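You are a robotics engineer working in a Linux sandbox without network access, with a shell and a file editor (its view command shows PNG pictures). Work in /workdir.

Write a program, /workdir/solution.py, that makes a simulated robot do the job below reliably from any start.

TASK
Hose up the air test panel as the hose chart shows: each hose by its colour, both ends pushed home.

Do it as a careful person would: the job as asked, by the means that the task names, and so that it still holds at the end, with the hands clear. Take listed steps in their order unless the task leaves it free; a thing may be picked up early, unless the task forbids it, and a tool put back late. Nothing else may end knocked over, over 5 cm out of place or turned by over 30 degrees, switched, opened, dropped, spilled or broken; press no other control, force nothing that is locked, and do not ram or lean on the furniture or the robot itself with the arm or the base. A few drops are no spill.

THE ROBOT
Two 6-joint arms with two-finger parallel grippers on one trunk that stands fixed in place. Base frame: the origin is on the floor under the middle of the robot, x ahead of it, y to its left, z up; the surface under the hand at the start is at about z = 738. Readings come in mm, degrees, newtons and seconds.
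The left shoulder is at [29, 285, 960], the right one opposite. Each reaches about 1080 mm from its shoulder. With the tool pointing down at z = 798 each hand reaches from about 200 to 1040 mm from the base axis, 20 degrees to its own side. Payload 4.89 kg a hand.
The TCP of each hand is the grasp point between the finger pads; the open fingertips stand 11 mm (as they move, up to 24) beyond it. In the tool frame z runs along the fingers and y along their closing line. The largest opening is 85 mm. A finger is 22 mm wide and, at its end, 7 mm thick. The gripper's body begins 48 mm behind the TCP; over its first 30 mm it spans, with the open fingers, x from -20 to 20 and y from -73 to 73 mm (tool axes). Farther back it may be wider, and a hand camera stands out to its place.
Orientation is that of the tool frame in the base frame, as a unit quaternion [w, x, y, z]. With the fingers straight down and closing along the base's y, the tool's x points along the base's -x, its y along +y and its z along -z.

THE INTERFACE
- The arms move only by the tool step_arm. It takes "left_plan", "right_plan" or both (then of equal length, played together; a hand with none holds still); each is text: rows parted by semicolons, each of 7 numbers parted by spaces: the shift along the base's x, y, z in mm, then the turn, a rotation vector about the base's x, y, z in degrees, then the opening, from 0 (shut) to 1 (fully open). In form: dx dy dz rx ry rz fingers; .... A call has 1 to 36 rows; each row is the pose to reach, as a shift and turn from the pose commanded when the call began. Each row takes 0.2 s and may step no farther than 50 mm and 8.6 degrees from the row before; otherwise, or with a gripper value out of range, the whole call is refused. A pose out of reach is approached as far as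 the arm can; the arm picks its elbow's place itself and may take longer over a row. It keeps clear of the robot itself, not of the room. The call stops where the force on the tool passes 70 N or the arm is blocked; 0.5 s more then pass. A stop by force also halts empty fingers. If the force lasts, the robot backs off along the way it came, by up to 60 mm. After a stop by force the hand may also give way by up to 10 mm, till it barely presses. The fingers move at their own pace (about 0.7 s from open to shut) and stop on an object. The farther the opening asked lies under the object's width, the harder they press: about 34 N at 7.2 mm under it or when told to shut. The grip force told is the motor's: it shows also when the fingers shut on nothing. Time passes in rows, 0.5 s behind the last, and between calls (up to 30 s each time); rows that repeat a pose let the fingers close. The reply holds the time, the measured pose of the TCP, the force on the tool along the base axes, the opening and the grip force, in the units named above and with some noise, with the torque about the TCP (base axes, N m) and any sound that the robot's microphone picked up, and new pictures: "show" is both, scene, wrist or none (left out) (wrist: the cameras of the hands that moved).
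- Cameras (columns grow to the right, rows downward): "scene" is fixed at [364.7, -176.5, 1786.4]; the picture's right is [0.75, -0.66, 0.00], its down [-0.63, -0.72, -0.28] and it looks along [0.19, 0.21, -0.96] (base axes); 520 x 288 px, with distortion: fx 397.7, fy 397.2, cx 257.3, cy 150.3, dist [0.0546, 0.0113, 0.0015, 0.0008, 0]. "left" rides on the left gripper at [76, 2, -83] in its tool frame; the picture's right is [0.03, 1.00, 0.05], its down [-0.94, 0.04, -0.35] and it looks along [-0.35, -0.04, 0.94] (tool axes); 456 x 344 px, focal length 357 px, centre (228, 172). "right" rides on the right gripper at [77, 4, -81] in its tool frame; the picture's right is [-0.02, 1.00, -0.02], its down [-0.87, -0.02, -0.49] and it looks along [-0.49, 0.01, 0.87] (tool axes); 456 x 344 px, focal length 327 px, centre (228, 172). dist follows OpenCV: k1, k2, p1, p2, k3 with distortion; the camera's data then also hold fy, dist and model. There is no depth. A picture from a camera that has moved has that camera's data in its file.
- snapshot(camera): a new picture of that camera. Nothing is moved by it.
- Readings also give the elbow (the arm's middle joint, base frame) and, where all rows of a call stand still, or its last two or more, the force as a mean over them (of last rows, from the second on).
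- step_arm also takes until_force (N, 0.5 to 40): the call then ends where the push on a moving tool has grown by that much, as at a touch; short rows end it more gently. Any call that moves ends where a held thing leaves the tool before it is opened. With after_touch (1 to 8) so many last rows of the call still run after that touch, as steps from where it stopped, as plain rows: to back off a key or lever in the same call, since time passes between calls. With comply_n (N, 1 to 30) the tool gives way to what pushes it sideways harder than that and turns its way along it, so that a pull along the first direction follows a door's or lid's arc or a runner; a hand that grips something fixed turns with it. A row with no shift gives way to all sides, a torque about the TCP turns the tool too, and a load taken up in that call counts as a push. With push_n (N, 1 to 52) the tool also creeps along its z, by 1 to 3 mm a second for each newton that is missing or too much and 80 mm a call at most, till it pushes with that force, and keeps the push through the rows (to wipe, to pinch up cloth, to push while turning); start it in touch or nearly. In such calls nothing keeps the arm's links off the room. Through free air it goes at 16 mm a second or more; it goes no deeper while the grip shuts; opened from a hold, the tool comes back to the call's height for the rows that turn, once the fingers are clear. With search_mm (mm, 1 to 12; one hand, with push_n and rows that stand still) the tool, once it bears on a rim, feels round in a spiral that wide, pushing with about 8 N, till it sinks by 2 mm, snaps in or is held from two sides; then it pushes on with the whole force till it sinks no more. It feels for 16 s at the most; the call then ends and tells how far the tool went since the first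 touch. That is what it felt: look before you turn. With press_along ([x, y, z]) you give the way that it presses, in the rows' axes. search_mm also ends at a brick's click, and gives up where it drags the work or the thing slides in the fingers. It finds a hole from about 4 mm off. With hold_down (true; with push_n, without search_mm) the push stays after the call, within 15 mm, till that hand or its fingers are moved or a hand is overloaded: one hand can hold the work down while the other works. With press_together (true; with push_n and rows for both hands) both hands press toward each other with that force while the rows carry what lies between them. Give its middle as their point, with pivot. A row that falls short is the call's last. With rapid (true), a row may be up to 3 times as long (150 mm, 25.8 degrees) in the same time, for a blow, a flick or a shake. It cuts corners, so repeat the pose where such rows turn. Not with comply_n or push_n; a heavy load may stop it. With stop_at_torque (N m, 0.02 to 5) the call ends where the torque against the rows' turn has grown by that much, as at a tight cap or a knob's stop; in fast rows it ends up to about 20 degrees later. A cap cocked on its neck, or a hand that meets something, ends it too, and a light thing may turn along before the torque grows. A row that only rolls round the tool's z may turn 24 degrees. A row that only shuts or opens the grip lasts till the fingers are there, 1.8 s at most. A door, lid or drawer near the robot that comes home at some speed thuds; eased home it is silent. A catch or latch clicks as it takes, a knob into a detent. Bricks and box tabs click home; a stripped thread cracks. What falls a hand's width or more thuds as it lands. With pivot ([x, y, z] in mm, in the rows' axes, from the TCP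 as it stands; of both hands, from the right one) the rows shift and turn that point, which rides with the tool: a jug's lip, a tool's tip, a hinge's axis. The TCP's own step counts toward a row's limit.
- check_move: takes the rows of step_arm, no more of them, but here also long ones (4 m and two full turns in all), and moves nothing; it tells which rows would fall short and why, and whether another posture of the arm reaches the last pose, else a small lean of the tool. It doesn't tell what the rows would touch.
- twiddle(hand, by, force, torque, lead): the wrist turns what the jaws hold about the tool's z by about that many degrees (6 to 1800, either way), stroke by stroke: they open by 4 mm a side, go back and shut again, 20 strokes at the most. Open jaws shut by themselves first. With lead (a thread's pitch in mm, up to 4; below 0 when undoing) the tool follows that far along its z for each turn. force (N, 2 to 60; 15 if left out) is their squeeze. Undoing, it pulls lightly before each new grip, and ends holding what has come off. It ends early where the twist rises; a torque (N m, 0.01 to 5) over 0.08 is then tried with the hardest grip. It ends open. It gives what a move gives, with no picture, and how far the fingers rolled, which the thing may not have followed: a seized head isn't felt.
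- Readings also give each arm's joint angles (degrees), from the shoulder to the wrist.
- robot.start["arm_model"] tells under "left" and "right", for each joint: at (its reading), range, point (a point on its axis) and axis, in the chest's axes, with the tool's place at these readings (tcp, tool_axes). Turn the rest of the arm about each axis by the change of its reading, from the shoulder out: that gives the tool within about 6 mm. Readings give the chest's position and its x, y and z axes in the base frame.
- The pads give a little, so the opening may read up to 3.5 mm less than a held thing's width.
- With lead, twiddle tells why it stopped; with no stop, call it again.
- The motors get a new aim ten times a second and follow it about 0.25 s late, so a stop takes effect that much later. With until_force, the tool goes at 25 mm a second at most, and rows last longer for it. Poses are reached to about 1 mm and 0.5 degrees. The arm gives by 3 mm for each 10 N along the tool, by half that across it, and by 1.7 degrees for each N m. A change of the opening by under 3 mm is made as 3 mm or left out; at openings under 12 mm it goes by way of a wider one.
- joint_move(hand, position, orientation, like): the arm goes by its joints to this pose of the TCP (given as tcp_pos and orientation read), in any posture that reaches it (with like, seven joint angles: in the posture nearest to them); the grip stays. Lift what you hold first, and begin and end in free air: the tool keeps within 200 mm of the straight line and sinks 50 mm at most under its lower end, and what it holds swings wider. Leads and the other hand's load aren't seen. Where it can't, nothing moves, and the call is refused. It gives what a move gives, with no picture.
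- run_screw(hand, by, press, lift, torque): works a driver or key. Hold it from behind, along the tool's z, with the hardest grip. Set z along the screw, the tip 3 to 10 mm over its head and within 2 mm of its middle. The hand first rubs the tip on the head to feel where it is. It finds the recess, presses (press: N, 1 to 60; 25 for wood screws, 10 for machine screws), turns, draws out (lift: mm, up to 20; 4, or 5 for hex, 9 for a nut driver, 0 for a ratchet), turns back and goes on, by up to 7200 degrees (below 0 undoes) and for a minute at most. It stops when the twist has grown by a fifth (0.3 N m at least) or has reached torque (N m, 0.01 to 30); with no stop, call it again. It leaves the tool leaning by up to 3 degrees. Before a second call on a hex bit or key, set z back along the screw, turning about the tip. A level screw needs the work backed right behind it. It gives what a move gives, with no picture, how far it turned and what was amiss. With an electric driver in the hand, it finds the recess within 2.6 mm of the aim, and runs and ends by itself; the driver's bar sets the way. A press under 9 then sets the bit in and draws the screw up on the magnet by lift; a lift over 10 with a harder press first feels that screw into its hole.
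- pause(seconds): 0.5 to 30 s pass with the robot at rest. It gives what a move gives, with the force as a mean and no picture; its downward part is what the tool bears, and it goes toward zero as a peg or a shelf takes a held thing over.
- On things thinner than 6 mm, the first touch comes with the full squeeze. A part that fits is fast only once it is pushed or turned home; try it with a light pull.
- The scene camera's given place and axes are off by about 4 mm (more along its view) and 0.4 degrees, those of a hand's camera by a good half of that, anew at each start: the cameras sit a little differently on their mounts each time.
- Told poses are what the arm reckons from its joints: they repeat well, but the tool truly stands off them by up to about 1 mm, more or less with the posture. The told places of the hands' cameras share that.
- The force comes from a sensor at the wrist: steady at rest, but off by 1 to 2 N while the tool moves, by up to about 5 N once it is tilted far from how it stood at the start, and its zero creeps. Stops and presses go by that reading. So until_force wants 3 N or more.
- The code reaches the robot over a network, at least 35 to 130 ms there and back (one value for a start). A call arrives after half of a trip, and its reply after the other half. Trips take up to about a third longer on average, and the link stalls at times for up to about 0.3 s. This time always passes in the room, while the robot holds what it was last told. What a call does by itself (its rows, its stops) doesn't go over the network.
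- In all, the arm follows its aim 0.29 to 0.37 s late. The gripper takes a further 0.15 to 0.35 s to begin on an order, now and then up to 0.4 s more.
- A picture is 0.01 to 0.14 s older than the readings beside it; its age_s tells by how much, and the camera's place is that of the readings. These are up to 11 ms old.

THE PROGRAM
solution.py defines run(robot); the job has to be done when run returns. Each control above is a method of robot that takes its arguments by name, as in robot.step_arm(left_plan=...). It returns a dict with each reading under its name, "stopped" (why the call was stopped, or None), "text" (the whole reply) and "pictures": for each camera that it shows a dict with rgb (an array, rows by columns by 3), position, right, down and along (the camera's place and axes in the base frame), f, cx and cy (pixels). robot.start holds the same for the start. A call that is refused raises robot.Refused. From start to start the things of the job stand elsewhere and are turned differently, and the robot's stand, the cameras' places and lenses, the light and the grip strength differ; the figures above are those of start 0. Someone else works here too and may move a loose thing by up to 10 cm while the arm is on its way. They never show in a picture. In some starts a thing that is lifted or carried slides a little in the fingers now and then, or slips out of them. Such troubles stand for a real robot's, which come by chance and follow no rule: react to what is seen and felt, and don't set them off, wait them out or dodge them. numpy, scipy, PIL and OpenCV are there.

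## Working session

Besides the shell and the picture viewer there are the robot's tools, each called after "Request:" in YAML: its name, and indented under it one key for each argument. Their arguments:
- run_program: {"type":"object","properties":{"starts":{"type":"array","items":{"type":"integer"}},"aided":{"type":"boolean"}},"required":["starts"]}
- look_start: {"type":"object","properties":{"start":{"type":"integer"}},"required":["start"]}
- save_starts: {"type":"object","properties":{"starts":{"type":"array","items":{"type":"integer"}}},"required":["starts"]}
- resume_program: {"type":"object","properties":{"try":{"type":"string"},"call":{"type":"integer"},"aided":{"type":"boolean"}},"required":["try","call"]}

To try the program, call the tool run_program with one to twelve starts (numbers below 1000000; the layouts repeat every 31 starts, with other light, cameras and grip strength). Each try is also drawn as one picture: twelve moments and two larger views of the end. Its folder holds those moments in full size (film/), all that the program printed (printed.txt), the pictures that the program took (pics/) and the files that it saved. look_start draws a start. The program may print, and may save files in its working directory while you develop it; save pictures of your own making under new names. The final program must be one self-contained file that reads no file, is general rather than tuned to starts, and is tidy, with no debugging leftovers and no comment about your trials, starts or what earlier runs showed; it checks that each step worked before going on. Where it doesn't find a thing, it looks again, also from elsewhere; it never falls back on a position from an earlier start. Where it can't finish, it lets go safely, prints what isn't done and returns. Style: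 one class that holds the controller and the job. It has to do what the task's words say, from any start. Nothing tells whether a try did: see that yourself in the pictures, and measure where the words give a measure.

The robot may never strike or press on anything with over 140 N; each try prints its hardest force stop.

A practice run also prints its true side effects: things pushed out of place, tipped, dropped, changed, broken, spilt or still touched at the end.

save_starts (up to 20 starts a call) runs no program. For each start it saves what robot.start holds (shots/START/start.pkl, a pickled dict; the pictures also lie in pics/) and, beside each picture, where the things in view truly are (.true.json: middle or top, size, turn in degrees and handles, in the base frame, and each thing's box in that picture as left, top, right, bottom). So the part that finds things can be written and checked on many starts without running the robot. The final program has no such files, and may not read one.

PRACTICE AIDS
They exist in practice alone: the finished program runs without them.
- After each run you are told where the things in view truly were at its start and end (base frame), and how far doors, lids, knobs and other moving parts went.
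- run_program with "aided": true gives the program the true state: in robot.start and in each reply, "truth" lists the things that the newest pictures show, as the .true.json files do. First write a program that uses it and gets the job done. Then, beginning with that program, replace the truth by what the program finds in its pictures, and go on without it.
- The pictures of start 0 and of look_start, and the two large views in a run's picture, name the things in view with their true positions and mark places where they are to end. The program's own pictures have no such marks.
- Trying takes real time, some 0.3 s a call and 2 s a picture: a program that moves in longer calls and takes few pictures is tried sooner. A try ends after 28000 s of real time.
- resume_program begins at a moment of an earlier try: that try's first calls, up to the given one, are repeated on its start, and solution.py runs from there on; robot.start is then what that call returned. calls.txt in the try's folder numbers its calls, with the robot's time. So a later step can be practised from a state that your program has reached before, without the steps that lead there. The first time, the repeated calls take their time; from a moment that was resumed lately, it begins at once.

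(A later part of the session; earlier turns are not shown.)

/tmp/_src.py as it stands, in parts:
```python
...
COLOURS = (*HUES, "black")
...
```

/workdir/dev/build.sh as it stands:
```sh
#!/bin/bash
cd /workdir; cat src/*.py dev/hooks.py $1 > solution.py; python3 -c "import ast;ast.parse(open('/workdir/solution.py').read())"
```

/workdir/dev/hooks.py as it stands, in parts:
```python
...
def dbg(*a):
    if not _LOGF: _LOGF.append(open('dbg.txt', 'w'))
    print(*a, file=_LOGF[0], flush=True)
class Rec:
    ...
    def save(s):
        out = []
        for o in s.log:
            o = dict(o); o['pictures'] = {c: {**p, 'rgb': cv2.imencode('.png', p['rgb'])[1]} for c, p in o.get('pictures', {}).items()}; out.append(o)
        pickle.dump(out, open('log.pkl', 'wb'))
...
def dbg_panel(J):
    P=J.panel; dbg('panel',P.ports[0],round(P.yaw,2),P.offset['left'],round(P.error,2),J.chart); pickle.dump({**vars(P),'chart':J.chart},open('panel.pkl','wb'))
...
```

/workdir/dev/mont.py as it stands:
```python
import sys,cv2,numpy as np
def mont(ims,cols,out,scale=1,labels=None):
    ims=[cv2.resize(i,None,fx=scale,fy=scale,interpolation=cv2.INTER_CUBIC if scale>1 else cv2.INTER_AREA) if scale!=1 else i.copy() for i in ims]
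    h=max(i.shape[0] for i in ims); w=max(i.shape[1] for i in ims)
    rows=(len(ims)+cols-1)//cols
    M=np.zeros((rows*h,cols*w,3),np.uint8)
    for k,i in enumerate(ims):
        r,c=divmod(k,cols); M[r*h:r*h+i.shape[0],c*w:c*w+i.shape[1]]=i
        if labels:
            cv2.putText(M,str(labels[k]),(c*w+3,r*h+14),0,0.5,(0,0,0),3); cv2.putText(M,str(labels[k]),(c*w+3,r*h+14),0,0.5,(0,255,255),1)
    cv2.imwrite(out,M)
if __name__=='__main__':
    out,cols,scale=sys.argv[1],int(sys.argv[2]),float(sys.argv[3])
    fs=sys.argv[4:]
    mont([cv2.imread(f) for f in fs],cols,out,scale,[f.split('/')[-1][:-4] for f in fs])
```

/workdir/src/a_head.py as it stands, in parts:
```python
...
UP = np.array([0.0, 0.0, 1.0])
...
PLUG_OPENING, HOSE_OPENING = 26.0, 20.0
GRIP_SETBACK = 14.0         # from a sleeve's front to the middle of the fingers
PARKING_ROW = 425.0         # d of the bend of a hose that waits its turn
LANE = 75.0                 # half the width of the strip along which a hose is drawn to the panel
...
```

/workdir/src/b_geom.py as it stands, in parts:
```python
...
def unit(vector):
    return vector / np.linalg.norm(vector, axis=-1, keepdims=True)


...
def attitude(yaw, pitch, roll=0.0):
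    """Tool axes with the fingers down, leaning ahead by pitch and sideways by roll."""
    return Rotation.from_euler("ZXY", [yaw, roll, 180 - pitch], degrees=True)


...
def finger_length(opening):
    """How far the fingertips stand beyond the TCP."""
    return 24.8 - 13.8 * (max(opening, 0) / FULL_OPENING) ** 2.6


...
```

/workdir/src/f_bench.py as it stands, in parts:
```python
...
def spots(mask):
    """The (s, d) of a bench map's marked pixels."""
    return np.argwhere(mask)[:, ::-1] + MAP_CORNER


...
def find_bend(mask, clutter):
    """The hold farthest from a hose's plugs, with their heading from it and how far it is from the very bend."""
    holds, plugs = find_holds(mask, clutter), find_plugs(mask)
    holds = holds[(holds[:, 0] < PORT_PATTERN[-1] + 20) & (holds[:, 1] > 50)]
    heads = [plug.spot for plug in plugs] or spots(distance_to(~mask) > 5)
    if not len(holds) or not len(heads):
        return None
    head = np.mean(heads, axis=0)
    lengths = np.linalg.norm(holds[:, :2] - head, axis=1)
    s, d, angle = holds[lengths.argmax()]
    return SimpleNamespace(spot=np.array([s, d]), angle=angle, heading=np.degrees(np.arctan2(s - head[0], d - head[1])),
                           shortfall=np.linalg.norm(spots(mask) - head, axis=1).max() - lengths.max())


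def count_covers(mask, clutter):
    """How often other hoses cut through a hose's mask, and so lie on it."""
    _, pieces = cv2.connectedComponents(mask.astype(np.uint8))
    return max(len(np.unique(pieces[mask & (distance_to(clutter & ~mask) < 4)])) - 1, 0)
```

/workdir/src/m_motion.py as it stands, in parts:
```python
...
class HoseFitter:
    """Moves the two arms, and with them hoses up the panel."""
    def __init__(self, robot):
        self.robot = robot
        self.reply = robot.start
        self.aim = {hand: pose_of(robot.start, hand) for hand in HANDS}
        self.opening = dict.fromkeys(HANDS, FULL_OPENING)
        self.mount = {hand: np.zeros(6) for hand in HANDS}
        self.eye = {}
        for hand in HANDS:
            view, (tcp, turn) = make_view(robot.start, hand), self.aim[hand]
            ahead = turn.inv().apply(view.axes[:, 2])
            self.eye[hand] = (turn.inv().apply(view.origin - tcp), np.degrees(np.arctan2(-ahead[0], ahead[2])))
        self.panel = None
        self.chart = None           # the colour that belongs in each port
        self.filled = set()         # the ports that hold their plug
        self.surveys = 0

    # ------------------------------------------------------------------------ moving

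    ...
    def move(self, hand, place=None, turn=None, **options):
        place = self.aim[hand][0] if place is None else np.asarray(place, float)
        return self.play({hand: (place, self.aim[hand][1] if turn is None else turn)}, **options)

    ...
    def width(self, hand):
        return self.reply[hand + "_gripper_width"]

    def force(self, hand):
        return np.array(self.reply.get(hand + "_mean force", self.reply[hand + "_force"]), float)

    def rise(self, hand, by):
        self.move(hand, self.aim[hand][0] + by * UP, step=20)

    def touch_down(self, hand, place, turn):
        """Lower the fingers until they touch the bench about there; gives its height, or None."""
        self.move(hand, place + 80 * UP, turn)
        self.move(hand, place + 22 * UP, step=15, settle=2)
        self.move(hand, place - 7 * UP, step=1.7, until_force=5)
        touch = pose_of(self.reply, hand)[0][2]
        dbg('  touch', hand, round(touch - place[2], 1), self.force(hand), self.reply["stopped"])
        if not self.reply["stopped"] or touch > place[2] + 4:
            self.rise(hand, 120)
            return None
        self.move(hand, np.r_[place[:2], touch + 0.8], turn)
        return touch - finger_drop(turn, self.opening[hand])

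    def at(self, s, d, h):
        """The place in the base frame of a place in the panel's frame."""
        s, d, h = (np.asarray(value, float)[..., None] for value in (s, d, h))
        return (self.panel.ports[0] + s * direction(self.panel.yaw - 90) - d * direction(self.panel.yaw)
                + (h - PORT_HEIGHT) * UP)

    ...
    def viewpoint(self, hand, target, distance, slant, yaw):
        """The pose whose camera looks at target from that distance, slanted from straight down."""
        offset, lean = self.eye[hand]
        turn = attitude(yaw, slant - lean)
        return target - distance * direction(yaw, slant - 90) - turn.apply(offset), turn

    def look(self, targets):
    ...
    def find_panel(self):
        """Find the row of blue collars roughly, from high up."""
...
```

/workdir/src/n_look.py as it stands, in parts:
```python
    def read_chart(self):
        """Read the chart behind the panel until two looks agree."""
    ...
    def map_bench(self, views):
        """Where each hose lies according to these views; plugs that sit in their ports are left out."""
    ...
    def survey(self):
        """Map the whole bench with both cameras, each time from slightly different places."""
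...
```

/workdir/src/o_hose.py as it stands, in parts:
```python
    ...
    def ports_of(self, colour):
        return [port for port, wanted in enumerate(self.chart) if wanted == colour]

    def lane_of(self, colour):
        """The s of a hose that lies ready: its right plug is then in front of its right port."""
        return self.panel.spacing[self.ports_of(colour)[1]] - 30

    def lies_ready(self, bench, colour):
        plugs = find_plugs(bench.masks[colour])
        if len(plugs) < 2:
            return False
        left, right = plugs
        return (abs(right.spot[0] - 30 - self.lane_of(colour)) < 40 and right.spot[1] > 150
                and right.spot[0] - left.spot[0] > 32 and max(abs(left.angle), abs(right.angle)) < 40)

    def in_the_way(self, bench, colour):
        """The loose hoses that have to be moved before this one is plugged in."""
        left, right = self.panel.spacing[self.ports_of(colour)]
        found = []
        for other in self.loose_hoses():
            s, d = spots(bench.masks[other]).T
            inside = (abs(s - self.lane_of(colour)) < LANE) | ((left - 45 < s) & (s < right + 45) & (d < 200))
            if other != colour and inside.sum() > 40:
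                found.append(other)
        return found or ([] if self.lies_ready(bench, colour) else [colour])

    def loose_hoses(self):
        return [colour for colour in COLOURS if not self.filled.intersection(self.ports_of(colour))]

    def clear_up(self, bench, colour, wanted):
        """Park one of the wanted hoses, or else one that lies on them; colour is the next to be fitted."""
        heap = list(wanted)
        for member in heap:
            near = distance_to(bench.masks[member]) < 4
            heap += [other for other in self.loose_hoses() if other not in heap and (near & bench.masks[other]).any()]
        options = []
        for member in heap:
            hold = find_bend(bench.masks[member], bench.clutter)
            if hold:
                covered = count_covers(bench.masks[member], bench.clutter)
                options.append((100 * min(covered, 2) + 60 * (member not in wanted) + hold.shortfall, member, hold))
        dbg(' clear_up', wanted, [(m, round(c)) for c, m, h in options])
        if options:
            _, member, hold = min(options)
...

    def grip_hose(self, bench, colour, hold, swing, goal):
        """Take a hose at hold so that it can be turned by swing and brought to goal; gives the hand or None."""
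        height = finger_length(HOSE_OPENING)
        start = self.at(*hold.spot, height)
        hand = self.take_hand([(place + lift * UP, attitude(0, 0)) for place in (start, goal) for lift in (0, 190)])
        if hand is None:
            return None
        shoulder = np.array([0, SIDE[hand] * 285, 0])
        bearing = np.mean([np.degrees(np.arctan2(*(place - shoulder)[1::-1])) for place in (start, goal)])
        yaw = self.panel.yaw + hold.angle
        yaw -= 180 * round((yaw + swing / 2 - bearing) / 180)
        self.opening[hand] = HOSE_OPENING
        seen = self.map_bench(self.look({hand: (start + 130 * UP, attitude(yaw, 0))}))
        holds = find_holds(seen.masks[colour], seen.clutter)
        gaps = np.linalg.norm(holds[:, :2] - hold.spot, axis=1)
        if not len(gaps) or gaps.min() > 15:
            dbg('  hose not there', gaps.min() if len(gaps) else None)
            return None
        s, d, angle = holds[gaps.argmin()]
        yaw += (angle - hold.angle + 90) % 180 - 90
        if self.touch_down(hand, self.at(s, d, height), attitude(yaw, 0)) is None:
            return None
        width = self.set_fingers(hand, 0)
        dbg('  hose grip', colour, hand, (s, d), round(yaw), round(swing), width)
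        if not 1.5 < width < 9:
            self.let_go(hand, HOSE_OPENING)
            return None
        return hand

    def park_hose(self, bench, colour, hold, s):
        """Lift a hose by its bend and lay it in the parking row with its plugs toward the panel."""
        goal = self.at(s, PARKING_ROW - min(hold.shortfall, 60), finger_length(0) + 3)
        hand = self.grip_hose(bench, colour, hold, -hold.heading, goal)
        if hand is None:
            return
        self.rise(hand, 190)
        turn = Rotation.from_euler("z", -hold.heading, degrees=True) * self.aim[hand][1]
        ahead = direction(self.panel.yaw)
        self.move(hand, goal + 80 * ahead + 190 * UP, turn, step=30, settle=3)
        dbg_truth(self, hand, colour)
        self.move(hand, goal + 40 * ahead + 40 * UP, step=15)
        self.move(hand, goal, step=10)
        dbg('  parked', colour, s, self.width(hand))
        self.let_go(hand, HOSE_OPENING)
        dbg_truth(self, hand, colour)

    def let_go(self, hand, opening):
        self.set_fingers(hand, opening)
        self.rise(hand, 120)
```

View /workdir/dev/a.png

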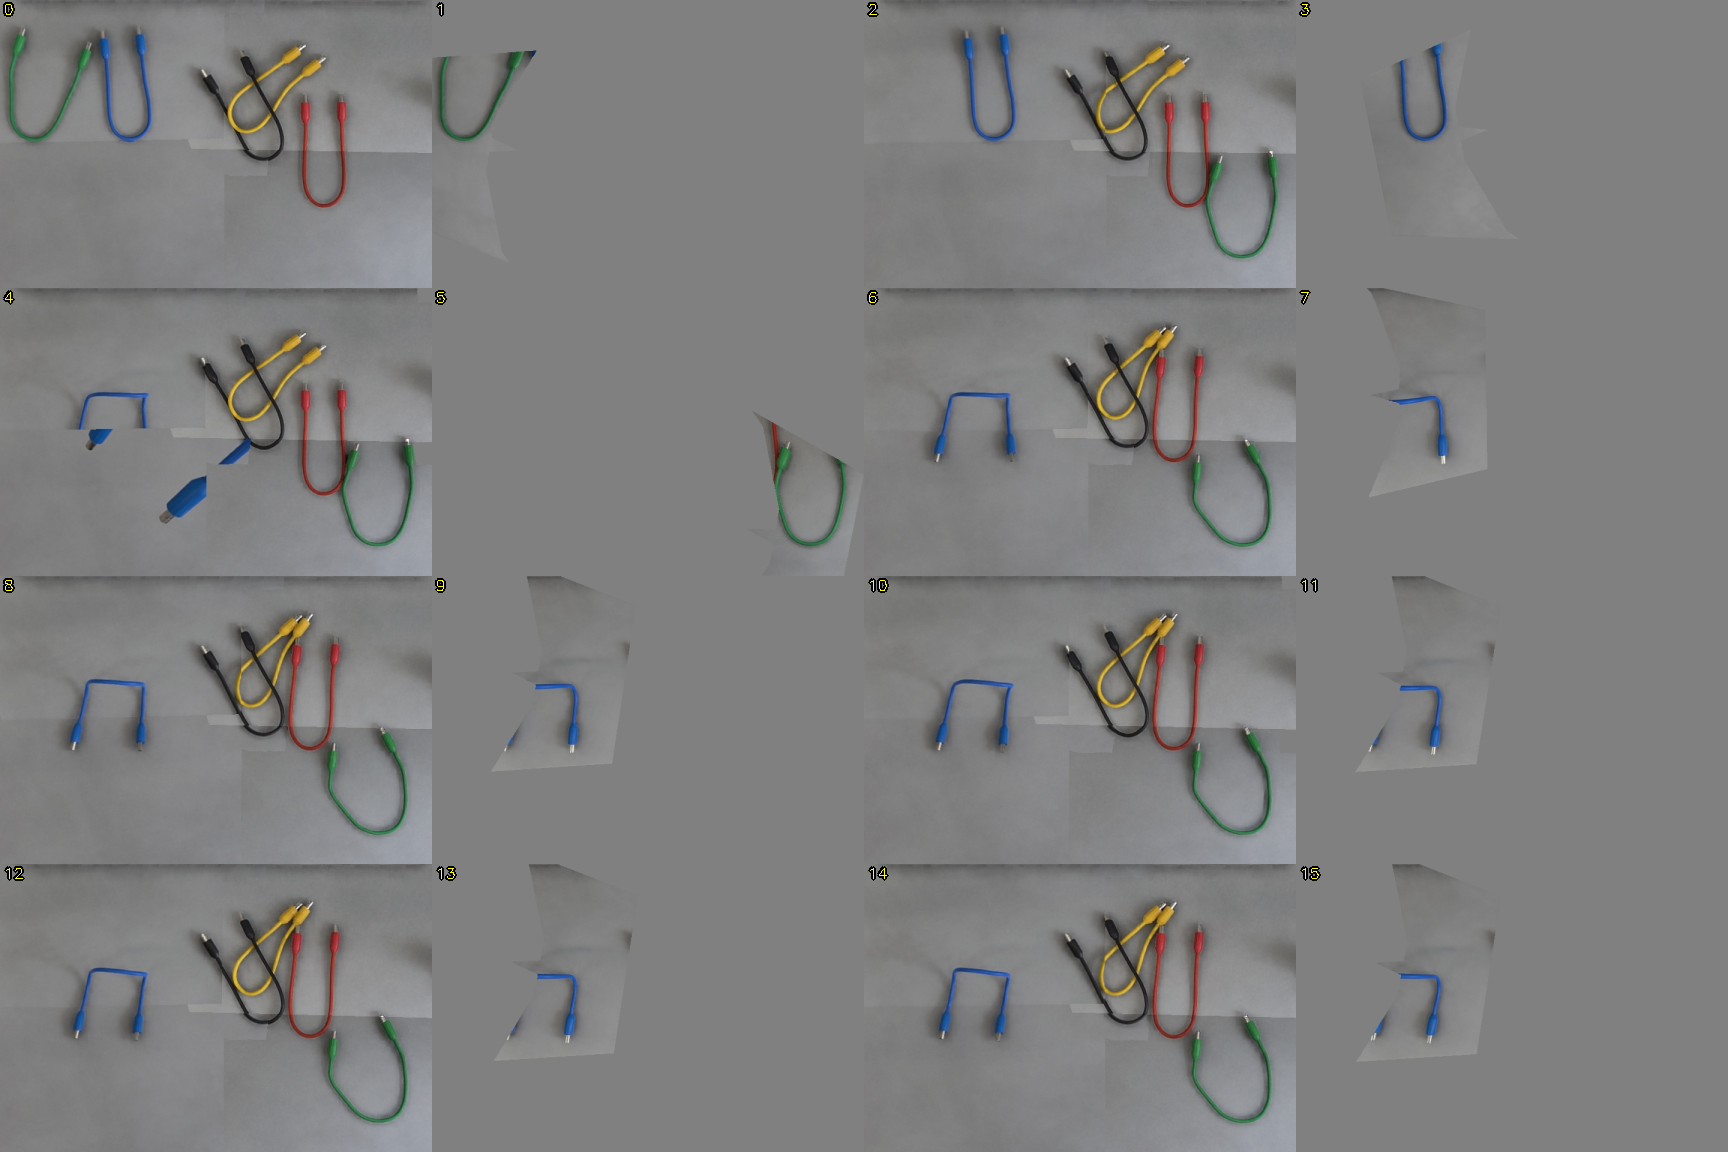

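```bash
cd /workdir && grep -n -A48 "  plug blue" runs/010_start9/dbg.txt | head -62 | cut -c1-150;  grep -h -B1 -A1 "parked" runs/010_start{1,2,9}/dbg.txt | grep -v "^--" | paste - - - | cut -c1-230 | head -24; python3 - <<'E'
import sys; sys.path.insert(0,'dev')
from mont import *
import glob,re
ims=[];lab=[]
for st in (9,2,1):
    t=open(f'runs/010_start{st}/dbg.txt').read()
    ns=[int(n) for n in re.findall(r'map (\d+)\nround',t)][:8]
    ims+=[cv2.imread(f'runs/010_start{st}/map%03d.jpg'%n)[:,:720] for n in ns]; lab+=[f'{st}:{n}' for n in ns]
mont(ims,4,'dev/a.png',0.5,lab)
E
```

```text
32:  plug blue left 15 [106 246] 18 (array([-1.89, -1.21, -1.03]), np.float64(18.5), np.float64(-2.5), np.float64(0.982), np.float64(1.0))
33-   truth [([10, 285, 9], 30, 0), ([110, 256, 9], 18, -2)] tcp [117. 240. 120.]
34-  touch left 0.4 [0.7 0.7 1.2] stopped in row 15 (left hand): the force on the tool changed by as much as was asked; the commanded pose now lies on
35-  width 14.1 z vision-rest -1.2 [0.43 0.67 0.78]
36-     [-12.25   0.     0.  ] [-12.72   0.82  -0.09] [-0.1   0.42 -0.21] [-0.13  0.01 -0.01] False 14.1
37-     [-9.75  0.1  -0.05] [-10.65   0.39  -0.19] [-3.82  0.27  0.27] [-0.12  0.01  0.01] False 14.1
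38-     [-7.25  0.17  0.01] [-9.75  0.33 -0.19] [-7.47  0.26  1.39] [-0.1   0.07  0.01] False 14.1
39-     [-4.75  0.24  0.36] [-7.05  0.26 -0.09] [-7.31 -0.38 -0.37] [-0.1   0.13 -0.02] False 14.1
40-     [-2.25  0.14  0.27] [-5.95  0.19 -0.09] [-12.1   -0.02   1.42] [-0.06  0.15  0.02] False 14.1
41-     [0.25 0.14 0.62] [-5.24  0.24  0.21] [-16.95   0.95   0.12] [-0.12  0.29  0.02] False 14.1
42-     [2.75 0.37 0.65] [-4.35  0.18  0.31] [-21.23  -0.67   1.27] [-0.1   0.34 -0.01] False 14.1
43-     [5.25 0.21 0.97] [-0.93  0.36  0.31] [-23.1    0.19   1.88] [-0.03  0.28  0.03] True 14.1
44-     [7.75 0.25 1.44] [0.36 0.08 0.11] [-23.01  -0.98   2.06] [-0.05  0.26  0.08] True 14.1
45-     [10.25  0.01  1.96] [ 0.45 -0.03  0.21] [-30.95   1.03   1.36] [0.01 0.29 0.12] True 14.1
46-  plugged 2 True [-0.1 -0.4  0.2]
47-   truth [([-29, 68, 9], 45, 0), ([120, 9, 46], 0, 1)] tcp [120.  20. 185.]
48- map 9
49-round blue [0] call 99 t 244.1
50:  plug blue left 15 [-38  60] 42 (array([-2.23, -1.72, -0.12]), np.float64(45.6), np.float64(-0.2), np.float64(0.974), np.float64(1.0))
51-   truth [([-29, 68, 9], 45, 0), ([120, 9, 46], 0, 1)] tcp [-31.  50. 120.]
52-  touch left 0.5 [0.7 0.6 2. ] stopped in row 17 (left hand): the force on the tool changed by as much as was asked; the commanded pose now lies on
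53-  width 14.8 z vision-rest -0.7 [0.48 0.74 1.12]
54-     [-12.14   0.     0.  ] [-12.57   0.17   0.09] [-0.14  0.13 -0.14] [-0.11  0.03  0.02] False 14.8
55-     [-9.64  0.03 -0.03] [-10.96   0.27  -0.11] [-2.94 -0.64  0.51] [-0.08  0.04  0.  ] False 14.8
56-     [-7.14 -0.13  0.09] [-9.48 -0.03 -0.11] [-7.58 -0.3   0.67] [-0.07  0.12  0.02] False 14.8
57-     [-4.64 -0.2   0.26] [-6.77 -0.   -0.11] [-7.27 -0.26  0.56] [-0.15  0.11 -0.01] False 14.8
58-     [-2.14 -0.27  0.4 ] [-5.88 -0.16 -0.31] [-11.58   1.93   1.76] [-0.1   0.21  0.07] False 14.8
59-     [0.36 0.21 0.84] [-4.88 -0.13  0.09] [-15.44   0.56   1.14] [-0.13  0.3   0.02] False 14.8
60-     [2.86 0.35 1.12] [-3.77 -0.1   0.19] [-21.48  -0.12   1.47] [-0.01  0.39  0.04] False 14.8
61-     [5.36 0.32 1.49] [-2.96  0.05  0.29] [-27.08   0.87   2.23] [-0.11  0.56  0.03] False 14.8
62-     [7.86 0.54 2.05] [ 0.74 -0.09  0.29] [-24.05   1.43   0.31] [-0.1   0.49  0.02] True 14.8
63-     [10.36  0.9   2.13] [0.94 0.   0.49] [-30.37   0.32   1.49] [-0.12  0.61  0.  ] True 14.8
64-  plugged 0 True [-0.6  0.2  0.1]
65-   truth [([0, 9, 46], 0, 2), ([120, 9, 46], -1, 0)] tcp [  0.  20. 185.]
66- map 10
67-round yellow [1, 4] call 128 t 301.1
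68- clear_up ['black'] [('black', 2)]
69- map 11
70-  touch left 0.4 [-0.3  0.   0.7] stopped in row 16 (left hand): the force on the tool changed by as much as was asked; the commanded pose now lies
71-  hose grip black left (np.int64(275), np.int64(183)) -76 -11 4.6
72-   truth [([33, 342, 61], 7, -72), ([145, 338, 70], 10, -73)] tcp [ 85. 343. 218.]
73-  parked black 85.0 4.6
74-   truth [([25, 271, 11], 18, 9), ([164, 287, 10], -25, 5)] tcp [ 85. 423. 148.]
75- map 12
76-round yellow [1, 4] call 145 t 342.3
77- clear_up ['black'] [('black', 2)]
78- map 13
79-  touch left 0.9 [-0.4 -0.1  0.9] stopped in row 16 (left hand): the force on the tool changed by as much as was asked; the commanded pose now lies
80-  hose grip black left (np.int64(73), np.int64(425)) -106 8 4.9
81-   truth [([21, 338, 72], -5, -69), ([132, 344, 60], -4, -75)] tcp [ 85. 343. 218.]
82-  parked black 85.0 4.9
83-   truth [([24, 275, 11], 23, 9), ([168, 285, 10], -22, 5)] tcp [ 85. 423. 148.]
84- map 14
85-round yellow [1, 4] call 162 t 382.8
86- clear_up ['black'] [('black', 2)]
87- map 15
88-  touch left 0.8 [-0.3 -0.3  1.6] stopped in row 16 (left hand): the force on the tool changed by as much as was asked; the commanded pose now lies
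89-  hose grip black left (np.int64(87), np.int64(426)) -96 3 4.6
90-   truth [([26, 348, 67], -1, -72), ([136, 358, 63], 3, -80)] tcp [ 85. 343. 218.]
91-  parked black 85.0 4.6
92-   truth [([22, 275, 11], 22, 9), ([170, 288, 10], -25, 5)] tcp [ 85. 423. 148.]
93- map 16
   truth [([455, 338, 28], 44, -79), ([531, 262, 99], 45, -59)] tcp [460. 333. 218.]	  parked green 460.0 4.3	   truth [([528, 297, 8], -54, 1), ([555, 298, 8], -38, 0)] tcp [460. 413. 148.]
   truth [([50, 390, 45], -3, -69), ([137, 386, 45], 3, -71)] tcp [ 90. 343. 218.]	  parked blue 90.0 5.2	   truth [([51, 432, 47], 1, -39), ([134, 436, 47], -4, -45)] tcp [ 90. 423. 148.]
   truth [([301, 343, 49], -3, -80), ([405, 348, 40], -2, -85)] tcp [365. 343. 218.]	  parked yellow 365.0 4.8	   truth [([253, 348, 8], 26, 0), ([448, 340, 9], -28, 3)] tcp [365. 423. 148.]
   truth [([455, 308, 57], -2, -73), ([558, 313, 41], 0, -81)] tcp [510. 343. 218.]	  parked green 510.0 4.8	   truth [([486, 413, 23], -13, -61), ([559, 440, 42], -15, -45)] tcp [510. 423. 148.]
   truth [([162, 289, 137], -23, -52), ([250, 318, 98], -30, -51)] tcp [180. 340. 218.]	  parked yellow 180.0 4.1	   truth [([151, 333, 8], 5, 0), ([270, 329, 8], -7, 0)] tcp [180. 420. 148.]
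   truth [([41, 316, 41], 2, -80), ([126, 318, 39], 0, -81)] tcp [ 85. 344. 218.]	  parked black 85.0 5.2	   truth [([13, 280, 11], 14, -17), ([141, 275, 11], -10, -18)] tcp [ 85. 424. 148.]
   truth [([541, 221, 123], -65, -44), ([585, 287, 24], -66, -62)] tcp [585. 321. 218.]	  parked red 585.0 5.2	   truth [([541, 272, 8], 19, 0), ([582, 265, 8], 25, 0)] tcp [585. 401. 148.]
   truth [([275, 341, 45], -20, -78), ([364, 371, 35], -18, -81)] tcp [335. 342. 218.]	  parked red 335.0 5.2	   truth [([262, 319, 10], -17, -12), ([412, 385, 8], -45, 0)] tcp [335. 422. 148.]
   truth [([370, 340, 101], 33, -63), ([428, 292, 159], 27, -30)] tcp [440. 341. 218.]	  parked green 440.0 5.2	   truth [([348, 344, 8], 12, 0), ([431, 353, 10], 30, 6)] tcp [440. 421. 148.]
   truth [([27, 313, 45], -3, -69), ([110, 321, 59], -5, -79)] tcp [ 65. 343. 218.]	  parked blue 65.0 5.8	   truth [([11, 265, 7], 33, -7), ([124, 286, 9], -15, -19)] tcp [ 65. 423. 148.]
   truth [([123, 327, 37], -3, -71), ([212, 354, 73], -7, -63)] tcp [155. 343. 218.]	  parked blue 155.0 5.8	   truth [([113, 265, 9], 32, -18), ([232, 302, 10], -27, -20)] tcp [155. 423. 148.]
   truth [([362, 336, 48], -2, -54), ([459, 339, 68], -3, -67)] tcp [405. 343. 218.]	  parked blue 405.0 5.8	   truth [([299, 299, 9], 64, -18), ([480, 298, 11], -29, -25)] tcp [405. 423. 148.]
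   truth [([41, 330, 51], -4, -52), ([145, 343, 71], -5, -62)] tcp [ 90. 343. 218.]	  parked blue 90.0 5.8	   truth [([20, 276, 10], 47, -21), ([170, 300, 13], -27, -31)] tcp [ 90. 423. 148.]
   truth [([521, 322, 44], -175, -81), ([398, 361, 63], -161, -78)] tcp [460. 343. 218.]	  parked green 460.0 5.1	   truth [([491, 258, 6], -176, 0), ([364, 312, 10], -149, -22)] tcp [460. 423. 148.]
   truth [([24, 358, 56], 0, -42), ([130, 348, 57], 4, -59)] tcp [ 90. 343. 218.]	  parked blue 90.0 5.1	   truth [([11, 288, 12], 51, -27), ([141, 299, 16], -12, -41)] tcp [ 90. 423. 148.]
   truth [([51, 308, 46], 7, -61), ([162, 343, 105], -9, -41)] tcp [ 90. 343. 218.]	  parked blue 90.0 5.1	   truth [([24, 277, 12], 40, -27), ([152, 318, 16], -22, -43)] tcp [ 90. 423. 148.]
   truth [([45, 334, 50], -1, -49), ([162, 358, 99], -7, -36)] tcp [ 90. 343. 218.]	  parked blue 90.0 5.1	   truth [([11, 288, 12], 51, -28), ([157, 317, 17], -19, -45)] tcp [ 90. 423. 148.]
   truth [([60, 296, 48], 9, -64), ([182, 346, 146], -37, -44)] tcp [ 90. 343. 218.]	  parked blue 90.0 4.8	   truth [([40, 270, 12], 30, -27), ([173, 344, 17], -41, -47)] tcp [ 90. 423. 148.]
   truth [([35, 326, 52], 13, -52), ([171, 341, 106], -4, -38)] tcp [ 90. 343. 218.]	  parked blue 90.0 5.1	   truth [([-10, 301, 12], 59, -27), ([167, 320, 17], -27, -45)] tcp [ 90. 423. 148.]
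   truth [([46, 303, 48], 4, -60), ([170, 352, 128], -28, -42)] tcp [ 85. 343. 218.]	  parked blue 85.0 4.8	   truth [([23, 273, 12], 36, -28), ([162, 335, 17], -35, -47)] tcp [ 85. 423. 148.]
   truth [([33, 321, 52], 7, -51), ([165, 347, 106], -9, -39)] tcp [ 85. 343. 218.]	  parked blue 85.0 5.1	   truth [([-6, 293, 12], 55, -27), ([170, 328, 17], -32, -45)] tcp [ 85. 423. 148.]
   truth [([47, 294, 49], 8, -62), ([176, 348, 147], -45, -46)] tcp [ 85. 343. 218.]	  parked blue 85.0 4.8	   truth [([25, 272, 12], 32, -28), ([170, 351, 17], -45, -48)] tcp [ 85. 423. 148.]
   truth [([12, 327, 64], 14, -44), ([169, 345, 99], -9, -40)] tcp [ 85. 343. 218.]	  parked blue 85.0 5.1	   truth [([-42, 333, 11], 82, -24), ([200, 346, 16], -50, -43)] tcp [ 85. 423. 148.]
   truth [([498, 314, 71], -22, -70), ([595, 352, 38], -20, -86)] tcp [565. 339. 218.]	  parked black 565.0 4.8	   truth [([468, 408, 10], -59, -22), ([513, 379, 6], -133, 0)] tcp [565. 419. 148.]
```

View /workdir/dev/a.png

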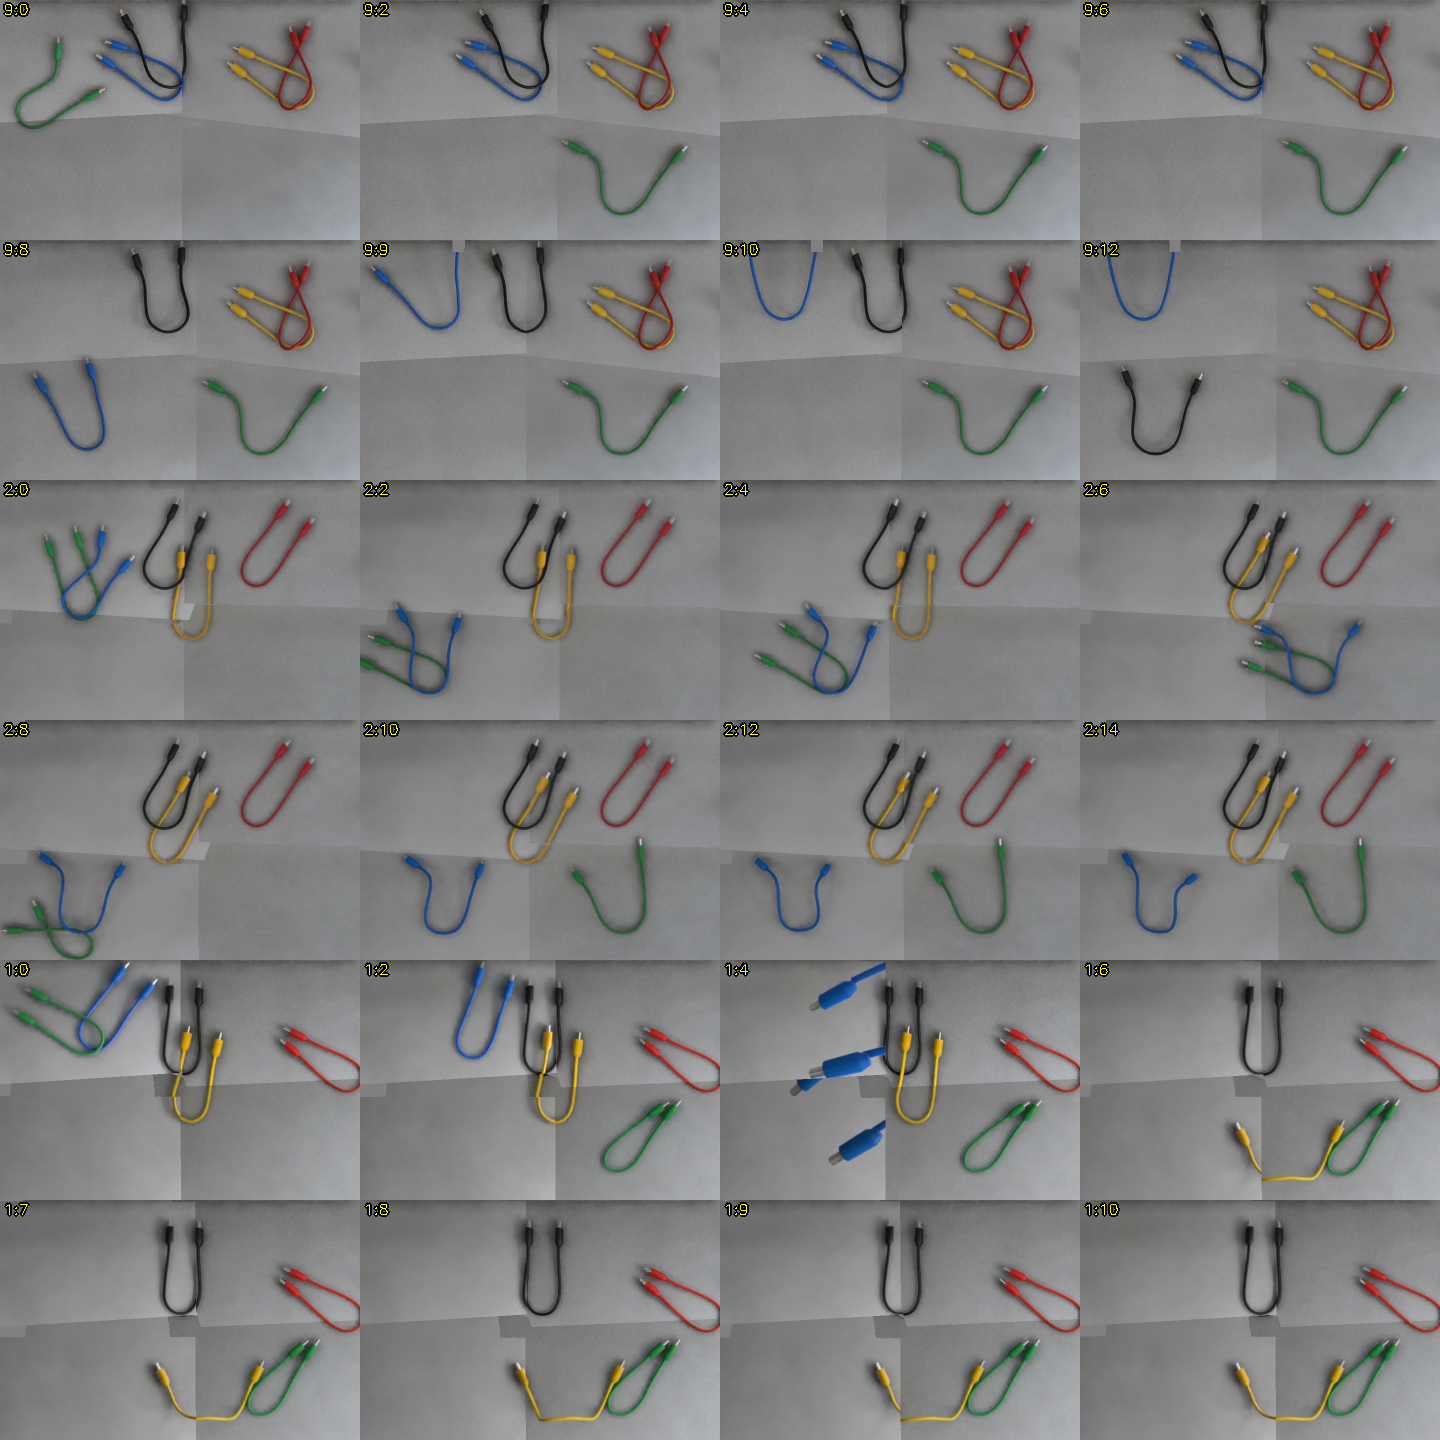

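```bash
cd /workdir
python3 - <<'E'
s=open('src/o_hose.py').read()
a=s.index("    def park_hose"); b=s.index("    def let_go")
s=s[:a]+'''    def park_hose(self, bench, colour, hold, s):
        """Draw a hose by its bend to the parking row, so that its plugs trail and end up toward the panel."""
        goal = np.array([s, PARKING_ROW - min(hold.shortfall, 80)])
        corner = np.array([s + np.clip(0.2 * (s - hold.head[0]), -45, 45), np.clip(hold.spot[1], 230, 340)])
        way, headings = trail(hold, corner)
        hand = self.grip_hose(bench, colour, hold, np.r_[headings, 0] - hold.heading, self.at(*goal, 30))
        if hand is None:
            return
        gripped = self.aim[hand][1]
        self.rise(hand, self.DRAG)
        path = [(self.at(*spot, finger_length(0) + height),
                 Rotation.from_euler("z", heading - hold.heading, degrees=True) * gripped)
                for spot, heading, height in (*zip(way, headings, [self.DRAG] * len(way)),
                                              ((corner + 2 * goal) / 3, 0, 25), (goal, 0, 2))]
        for pose in path:
            self.move(hand, *pose, step=25, settle=0)
        dbg('  parked', colour, s, self.width(hand))
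        self.let_go(hand, HOSE_OPENING)

'''+s[b:]
s=s.replace('''    def grip_hose(self, bench, colour, hold, swing, goal):
        """Take a hose at hold so that it can be turned by swing and brought to goal; gives the hand or None."""''','''    def grip_hose(self, bench, colour, hold, swings, goal):
        """Take a hose at hold so that it can be turned by swings and brought to goal; gives the hand or None."""''')
s=s.replace("for lift in (0, 190)","for lift in (0, 120)")
s=s.replace("(yaw + swing / 2 - bearing)","(yaw + (min(*swings, 0) + max(*swings, 0)) / 2 - bearing)").replace("round(swing)","np.round(swings)")
s=s.replace("""        self.opening[hand] = HOSE_OPENING
        seen = self.map_bench(self.look({hand: (start + 130 * UP, attitude(yaw, 0))}))
""","""        seen = self.map_bench(self.look({hand: self.viewpoint(hand, start, 240, 4, yaw)}))
        self.opening[hand] = HOSE_OPENING
""")
a=s.index("    def lane_of"); b=s.index("    def grip_hose")
s=s[:a]+'''    def lane_of(self, colour):
        """The s where a hose waits its turn; the lanes are in the order of the hoses' left ports."""
        return np.linspace(15, self.panel.spacing[-1] - 45, len(COLOURS))[list(dict.fromkeys(self.chart)).index(colour)]

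    def loose_hoses(self):
        return [colour for colour in COLOURS if not self.filled.intersection(self.ports_of(colour))]

    def in_the_way(self, bench, colour):
        """The loose hoses that have to be moved before this one is plugged in."""
        found = []
        for other in self.loose_hoses():
            s, d = spots(bench.masks[other]).T
            aside = s - self.lane_of(colour)
            astray = (abs(aside) > 100).sum() > 0.3 * len(s) if other == colour else (abs(aside) < 55).sum() > 100
            if (astray or (d < 200).sum() > 100) and self.moves[other] < 3:
                found.append(other)
        return found

    def clear_up(self, bench, colour, wanted):
        """Park the one of the wanted hoses that is easiest to move; colour is the next to be fitted."""
        options = []
        for member in wanted:
            hold = find_bend(bench.masks[member], bench.clutter)
            if hold:
                place, cost = self.parking_place(bench, member, colour)
                cost = (min(cost, 120) + 150 * min(count_covers(bench.masks[member], bench.clutter), 1)
                        + 3 * hold.shortfall + 100 * self.moves[member])
                options.append((cost, member, hold, place))
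        dbg(' clear_up', wanted, [(m, round(c), round(h.shortfall), float(p)) for c, m, h, p in options])
        if options:
            _, member, hold, place = min(options)
            self.moves[member] += 1
            self.park_hose(bench, member, hold, place)

    def parking_place(self, bench, member, colour):
        """The s of a clear place for member, near its own lane and out of colour's, and how bad it is."""
        s, d = spots(bench.clutter & ~bench.masks[member]).T
        places = np.arange(0, self.panel.spacing[-1] - 20, 5.0)
        places = places[abs(places - self.lane_of(colour)) < 40 if member == colour
                        else abs(places - self.lane_of(colour)) > 120]
        crowd = (abs(s[d > PARKING_ROW - 195] - places[:, None]) < 50).sum(axis=1)
        costs = 0.3 * crowd + abs(places - self.lane_of(member))
        return places[costs.argmin()], costs.min()

'''+s[b:]
open('src/o_hose.py','w').write(s)
s=open('src/f_bench.py').read()
s=s.replace("""    return SimpleNamespace(spot=np.array([s, d]), angle=angle, heading=np.degrees(np.arctan2(s - head[0], d - head[1])),
""","""    return SimpleNamespace(spot=np.array([s, d]), angle=angle, head=head,
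                           heading=np.degrees(np.arctan2(s - head[0], d - head[1])),
""")
s+='''

def trail(hold, end):
    """Points on the straight way from a hold to end, and the trailing hose's heading at each."""
    way = np.linspace(hold.spot, end, 31)
    head, headings = hold.head, []
    for point in way:
        head = point + np.linalg.norm(hold.head - hold.spot) * unit(head - point)
        headings.append(np.arctan2(*(point - head)))
    return way[10::10], np.degrees(np.unwrap(headings))[10::10]
'''
open('src/f_bench.py','w').write(s)
s=open('src/m_motion.py').read()
s=s.replace("        self.surveys = 0\n","        self.surveys = 0\n        self.moves = Counter()      # how often each hose has been shifted\n")
s=s.replace(''', self.force(hand), self.reply["stopped"])''',''', bool(self.reply["stopped"]))''')
open('src/m_motion.py','w').write(s)
s=open('src/a_head.py').read().replace("PARKING_ROW = 425.0","PARKING_ROW = 440.0")
open('src/a_head.py','w').write(s)
E
cat > dev/run_park.py <<'E'
def run(robot):
    r=Rec(robot); J=HoseFitter(r)
    J.DRAG=(30,70)[int(robot.start['left_tcp_pos'][0])%2]; dbg('DRAG',J.DRAG)
    try:
        J.find_panel(); J.read_chart(); dbg_panel(J)
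        for k in range(7):
            b=J.survey(); dbg('round','call',len(r.log),'t',J.reply['clock'])
            w=J.in_the_way(b,'blue')
            if not w or k==6: break
            J.clear_up(b,'blue',w)
    except Exception: dbg(traceback.format_exc()); print('EXC')
    r.save()
E
cat > dev/maps.py <<'E'
import sys,re,glob; sys.path.insert(0,'/workdir/dev')
from mont import *
run,cols,scale=sys.argv[1],int(sys.argv[2]),float(sys.argv[3]); ims=[];lab=[]
for a in sys.argv[4:]:
    st,_,sl=a.partition('/'); d=f'/workdir/runs/{run}_start{st}'; t=open(d+'/dbg.txt').read()
    ns=[int(n) for n in re.findall(r'map (\d+)\nround',t)]
    ns=eval('ns[%s]'%sl) if sl else ns
    ims+=[cv2.imread(d+'/map%03d.jpg'%n)[:,:720] for n in ns]; lab+=[f'{st}:{n}' for n in ns]
    while not sl and len(ims)%cols: ims.append(ims[0]*0); lab.append('')
mont(ims,cols,'/workdir/dev/a.png',scale,lab)
E
dev/build.sh dev/run_park.py
```

```text
(no output)
```

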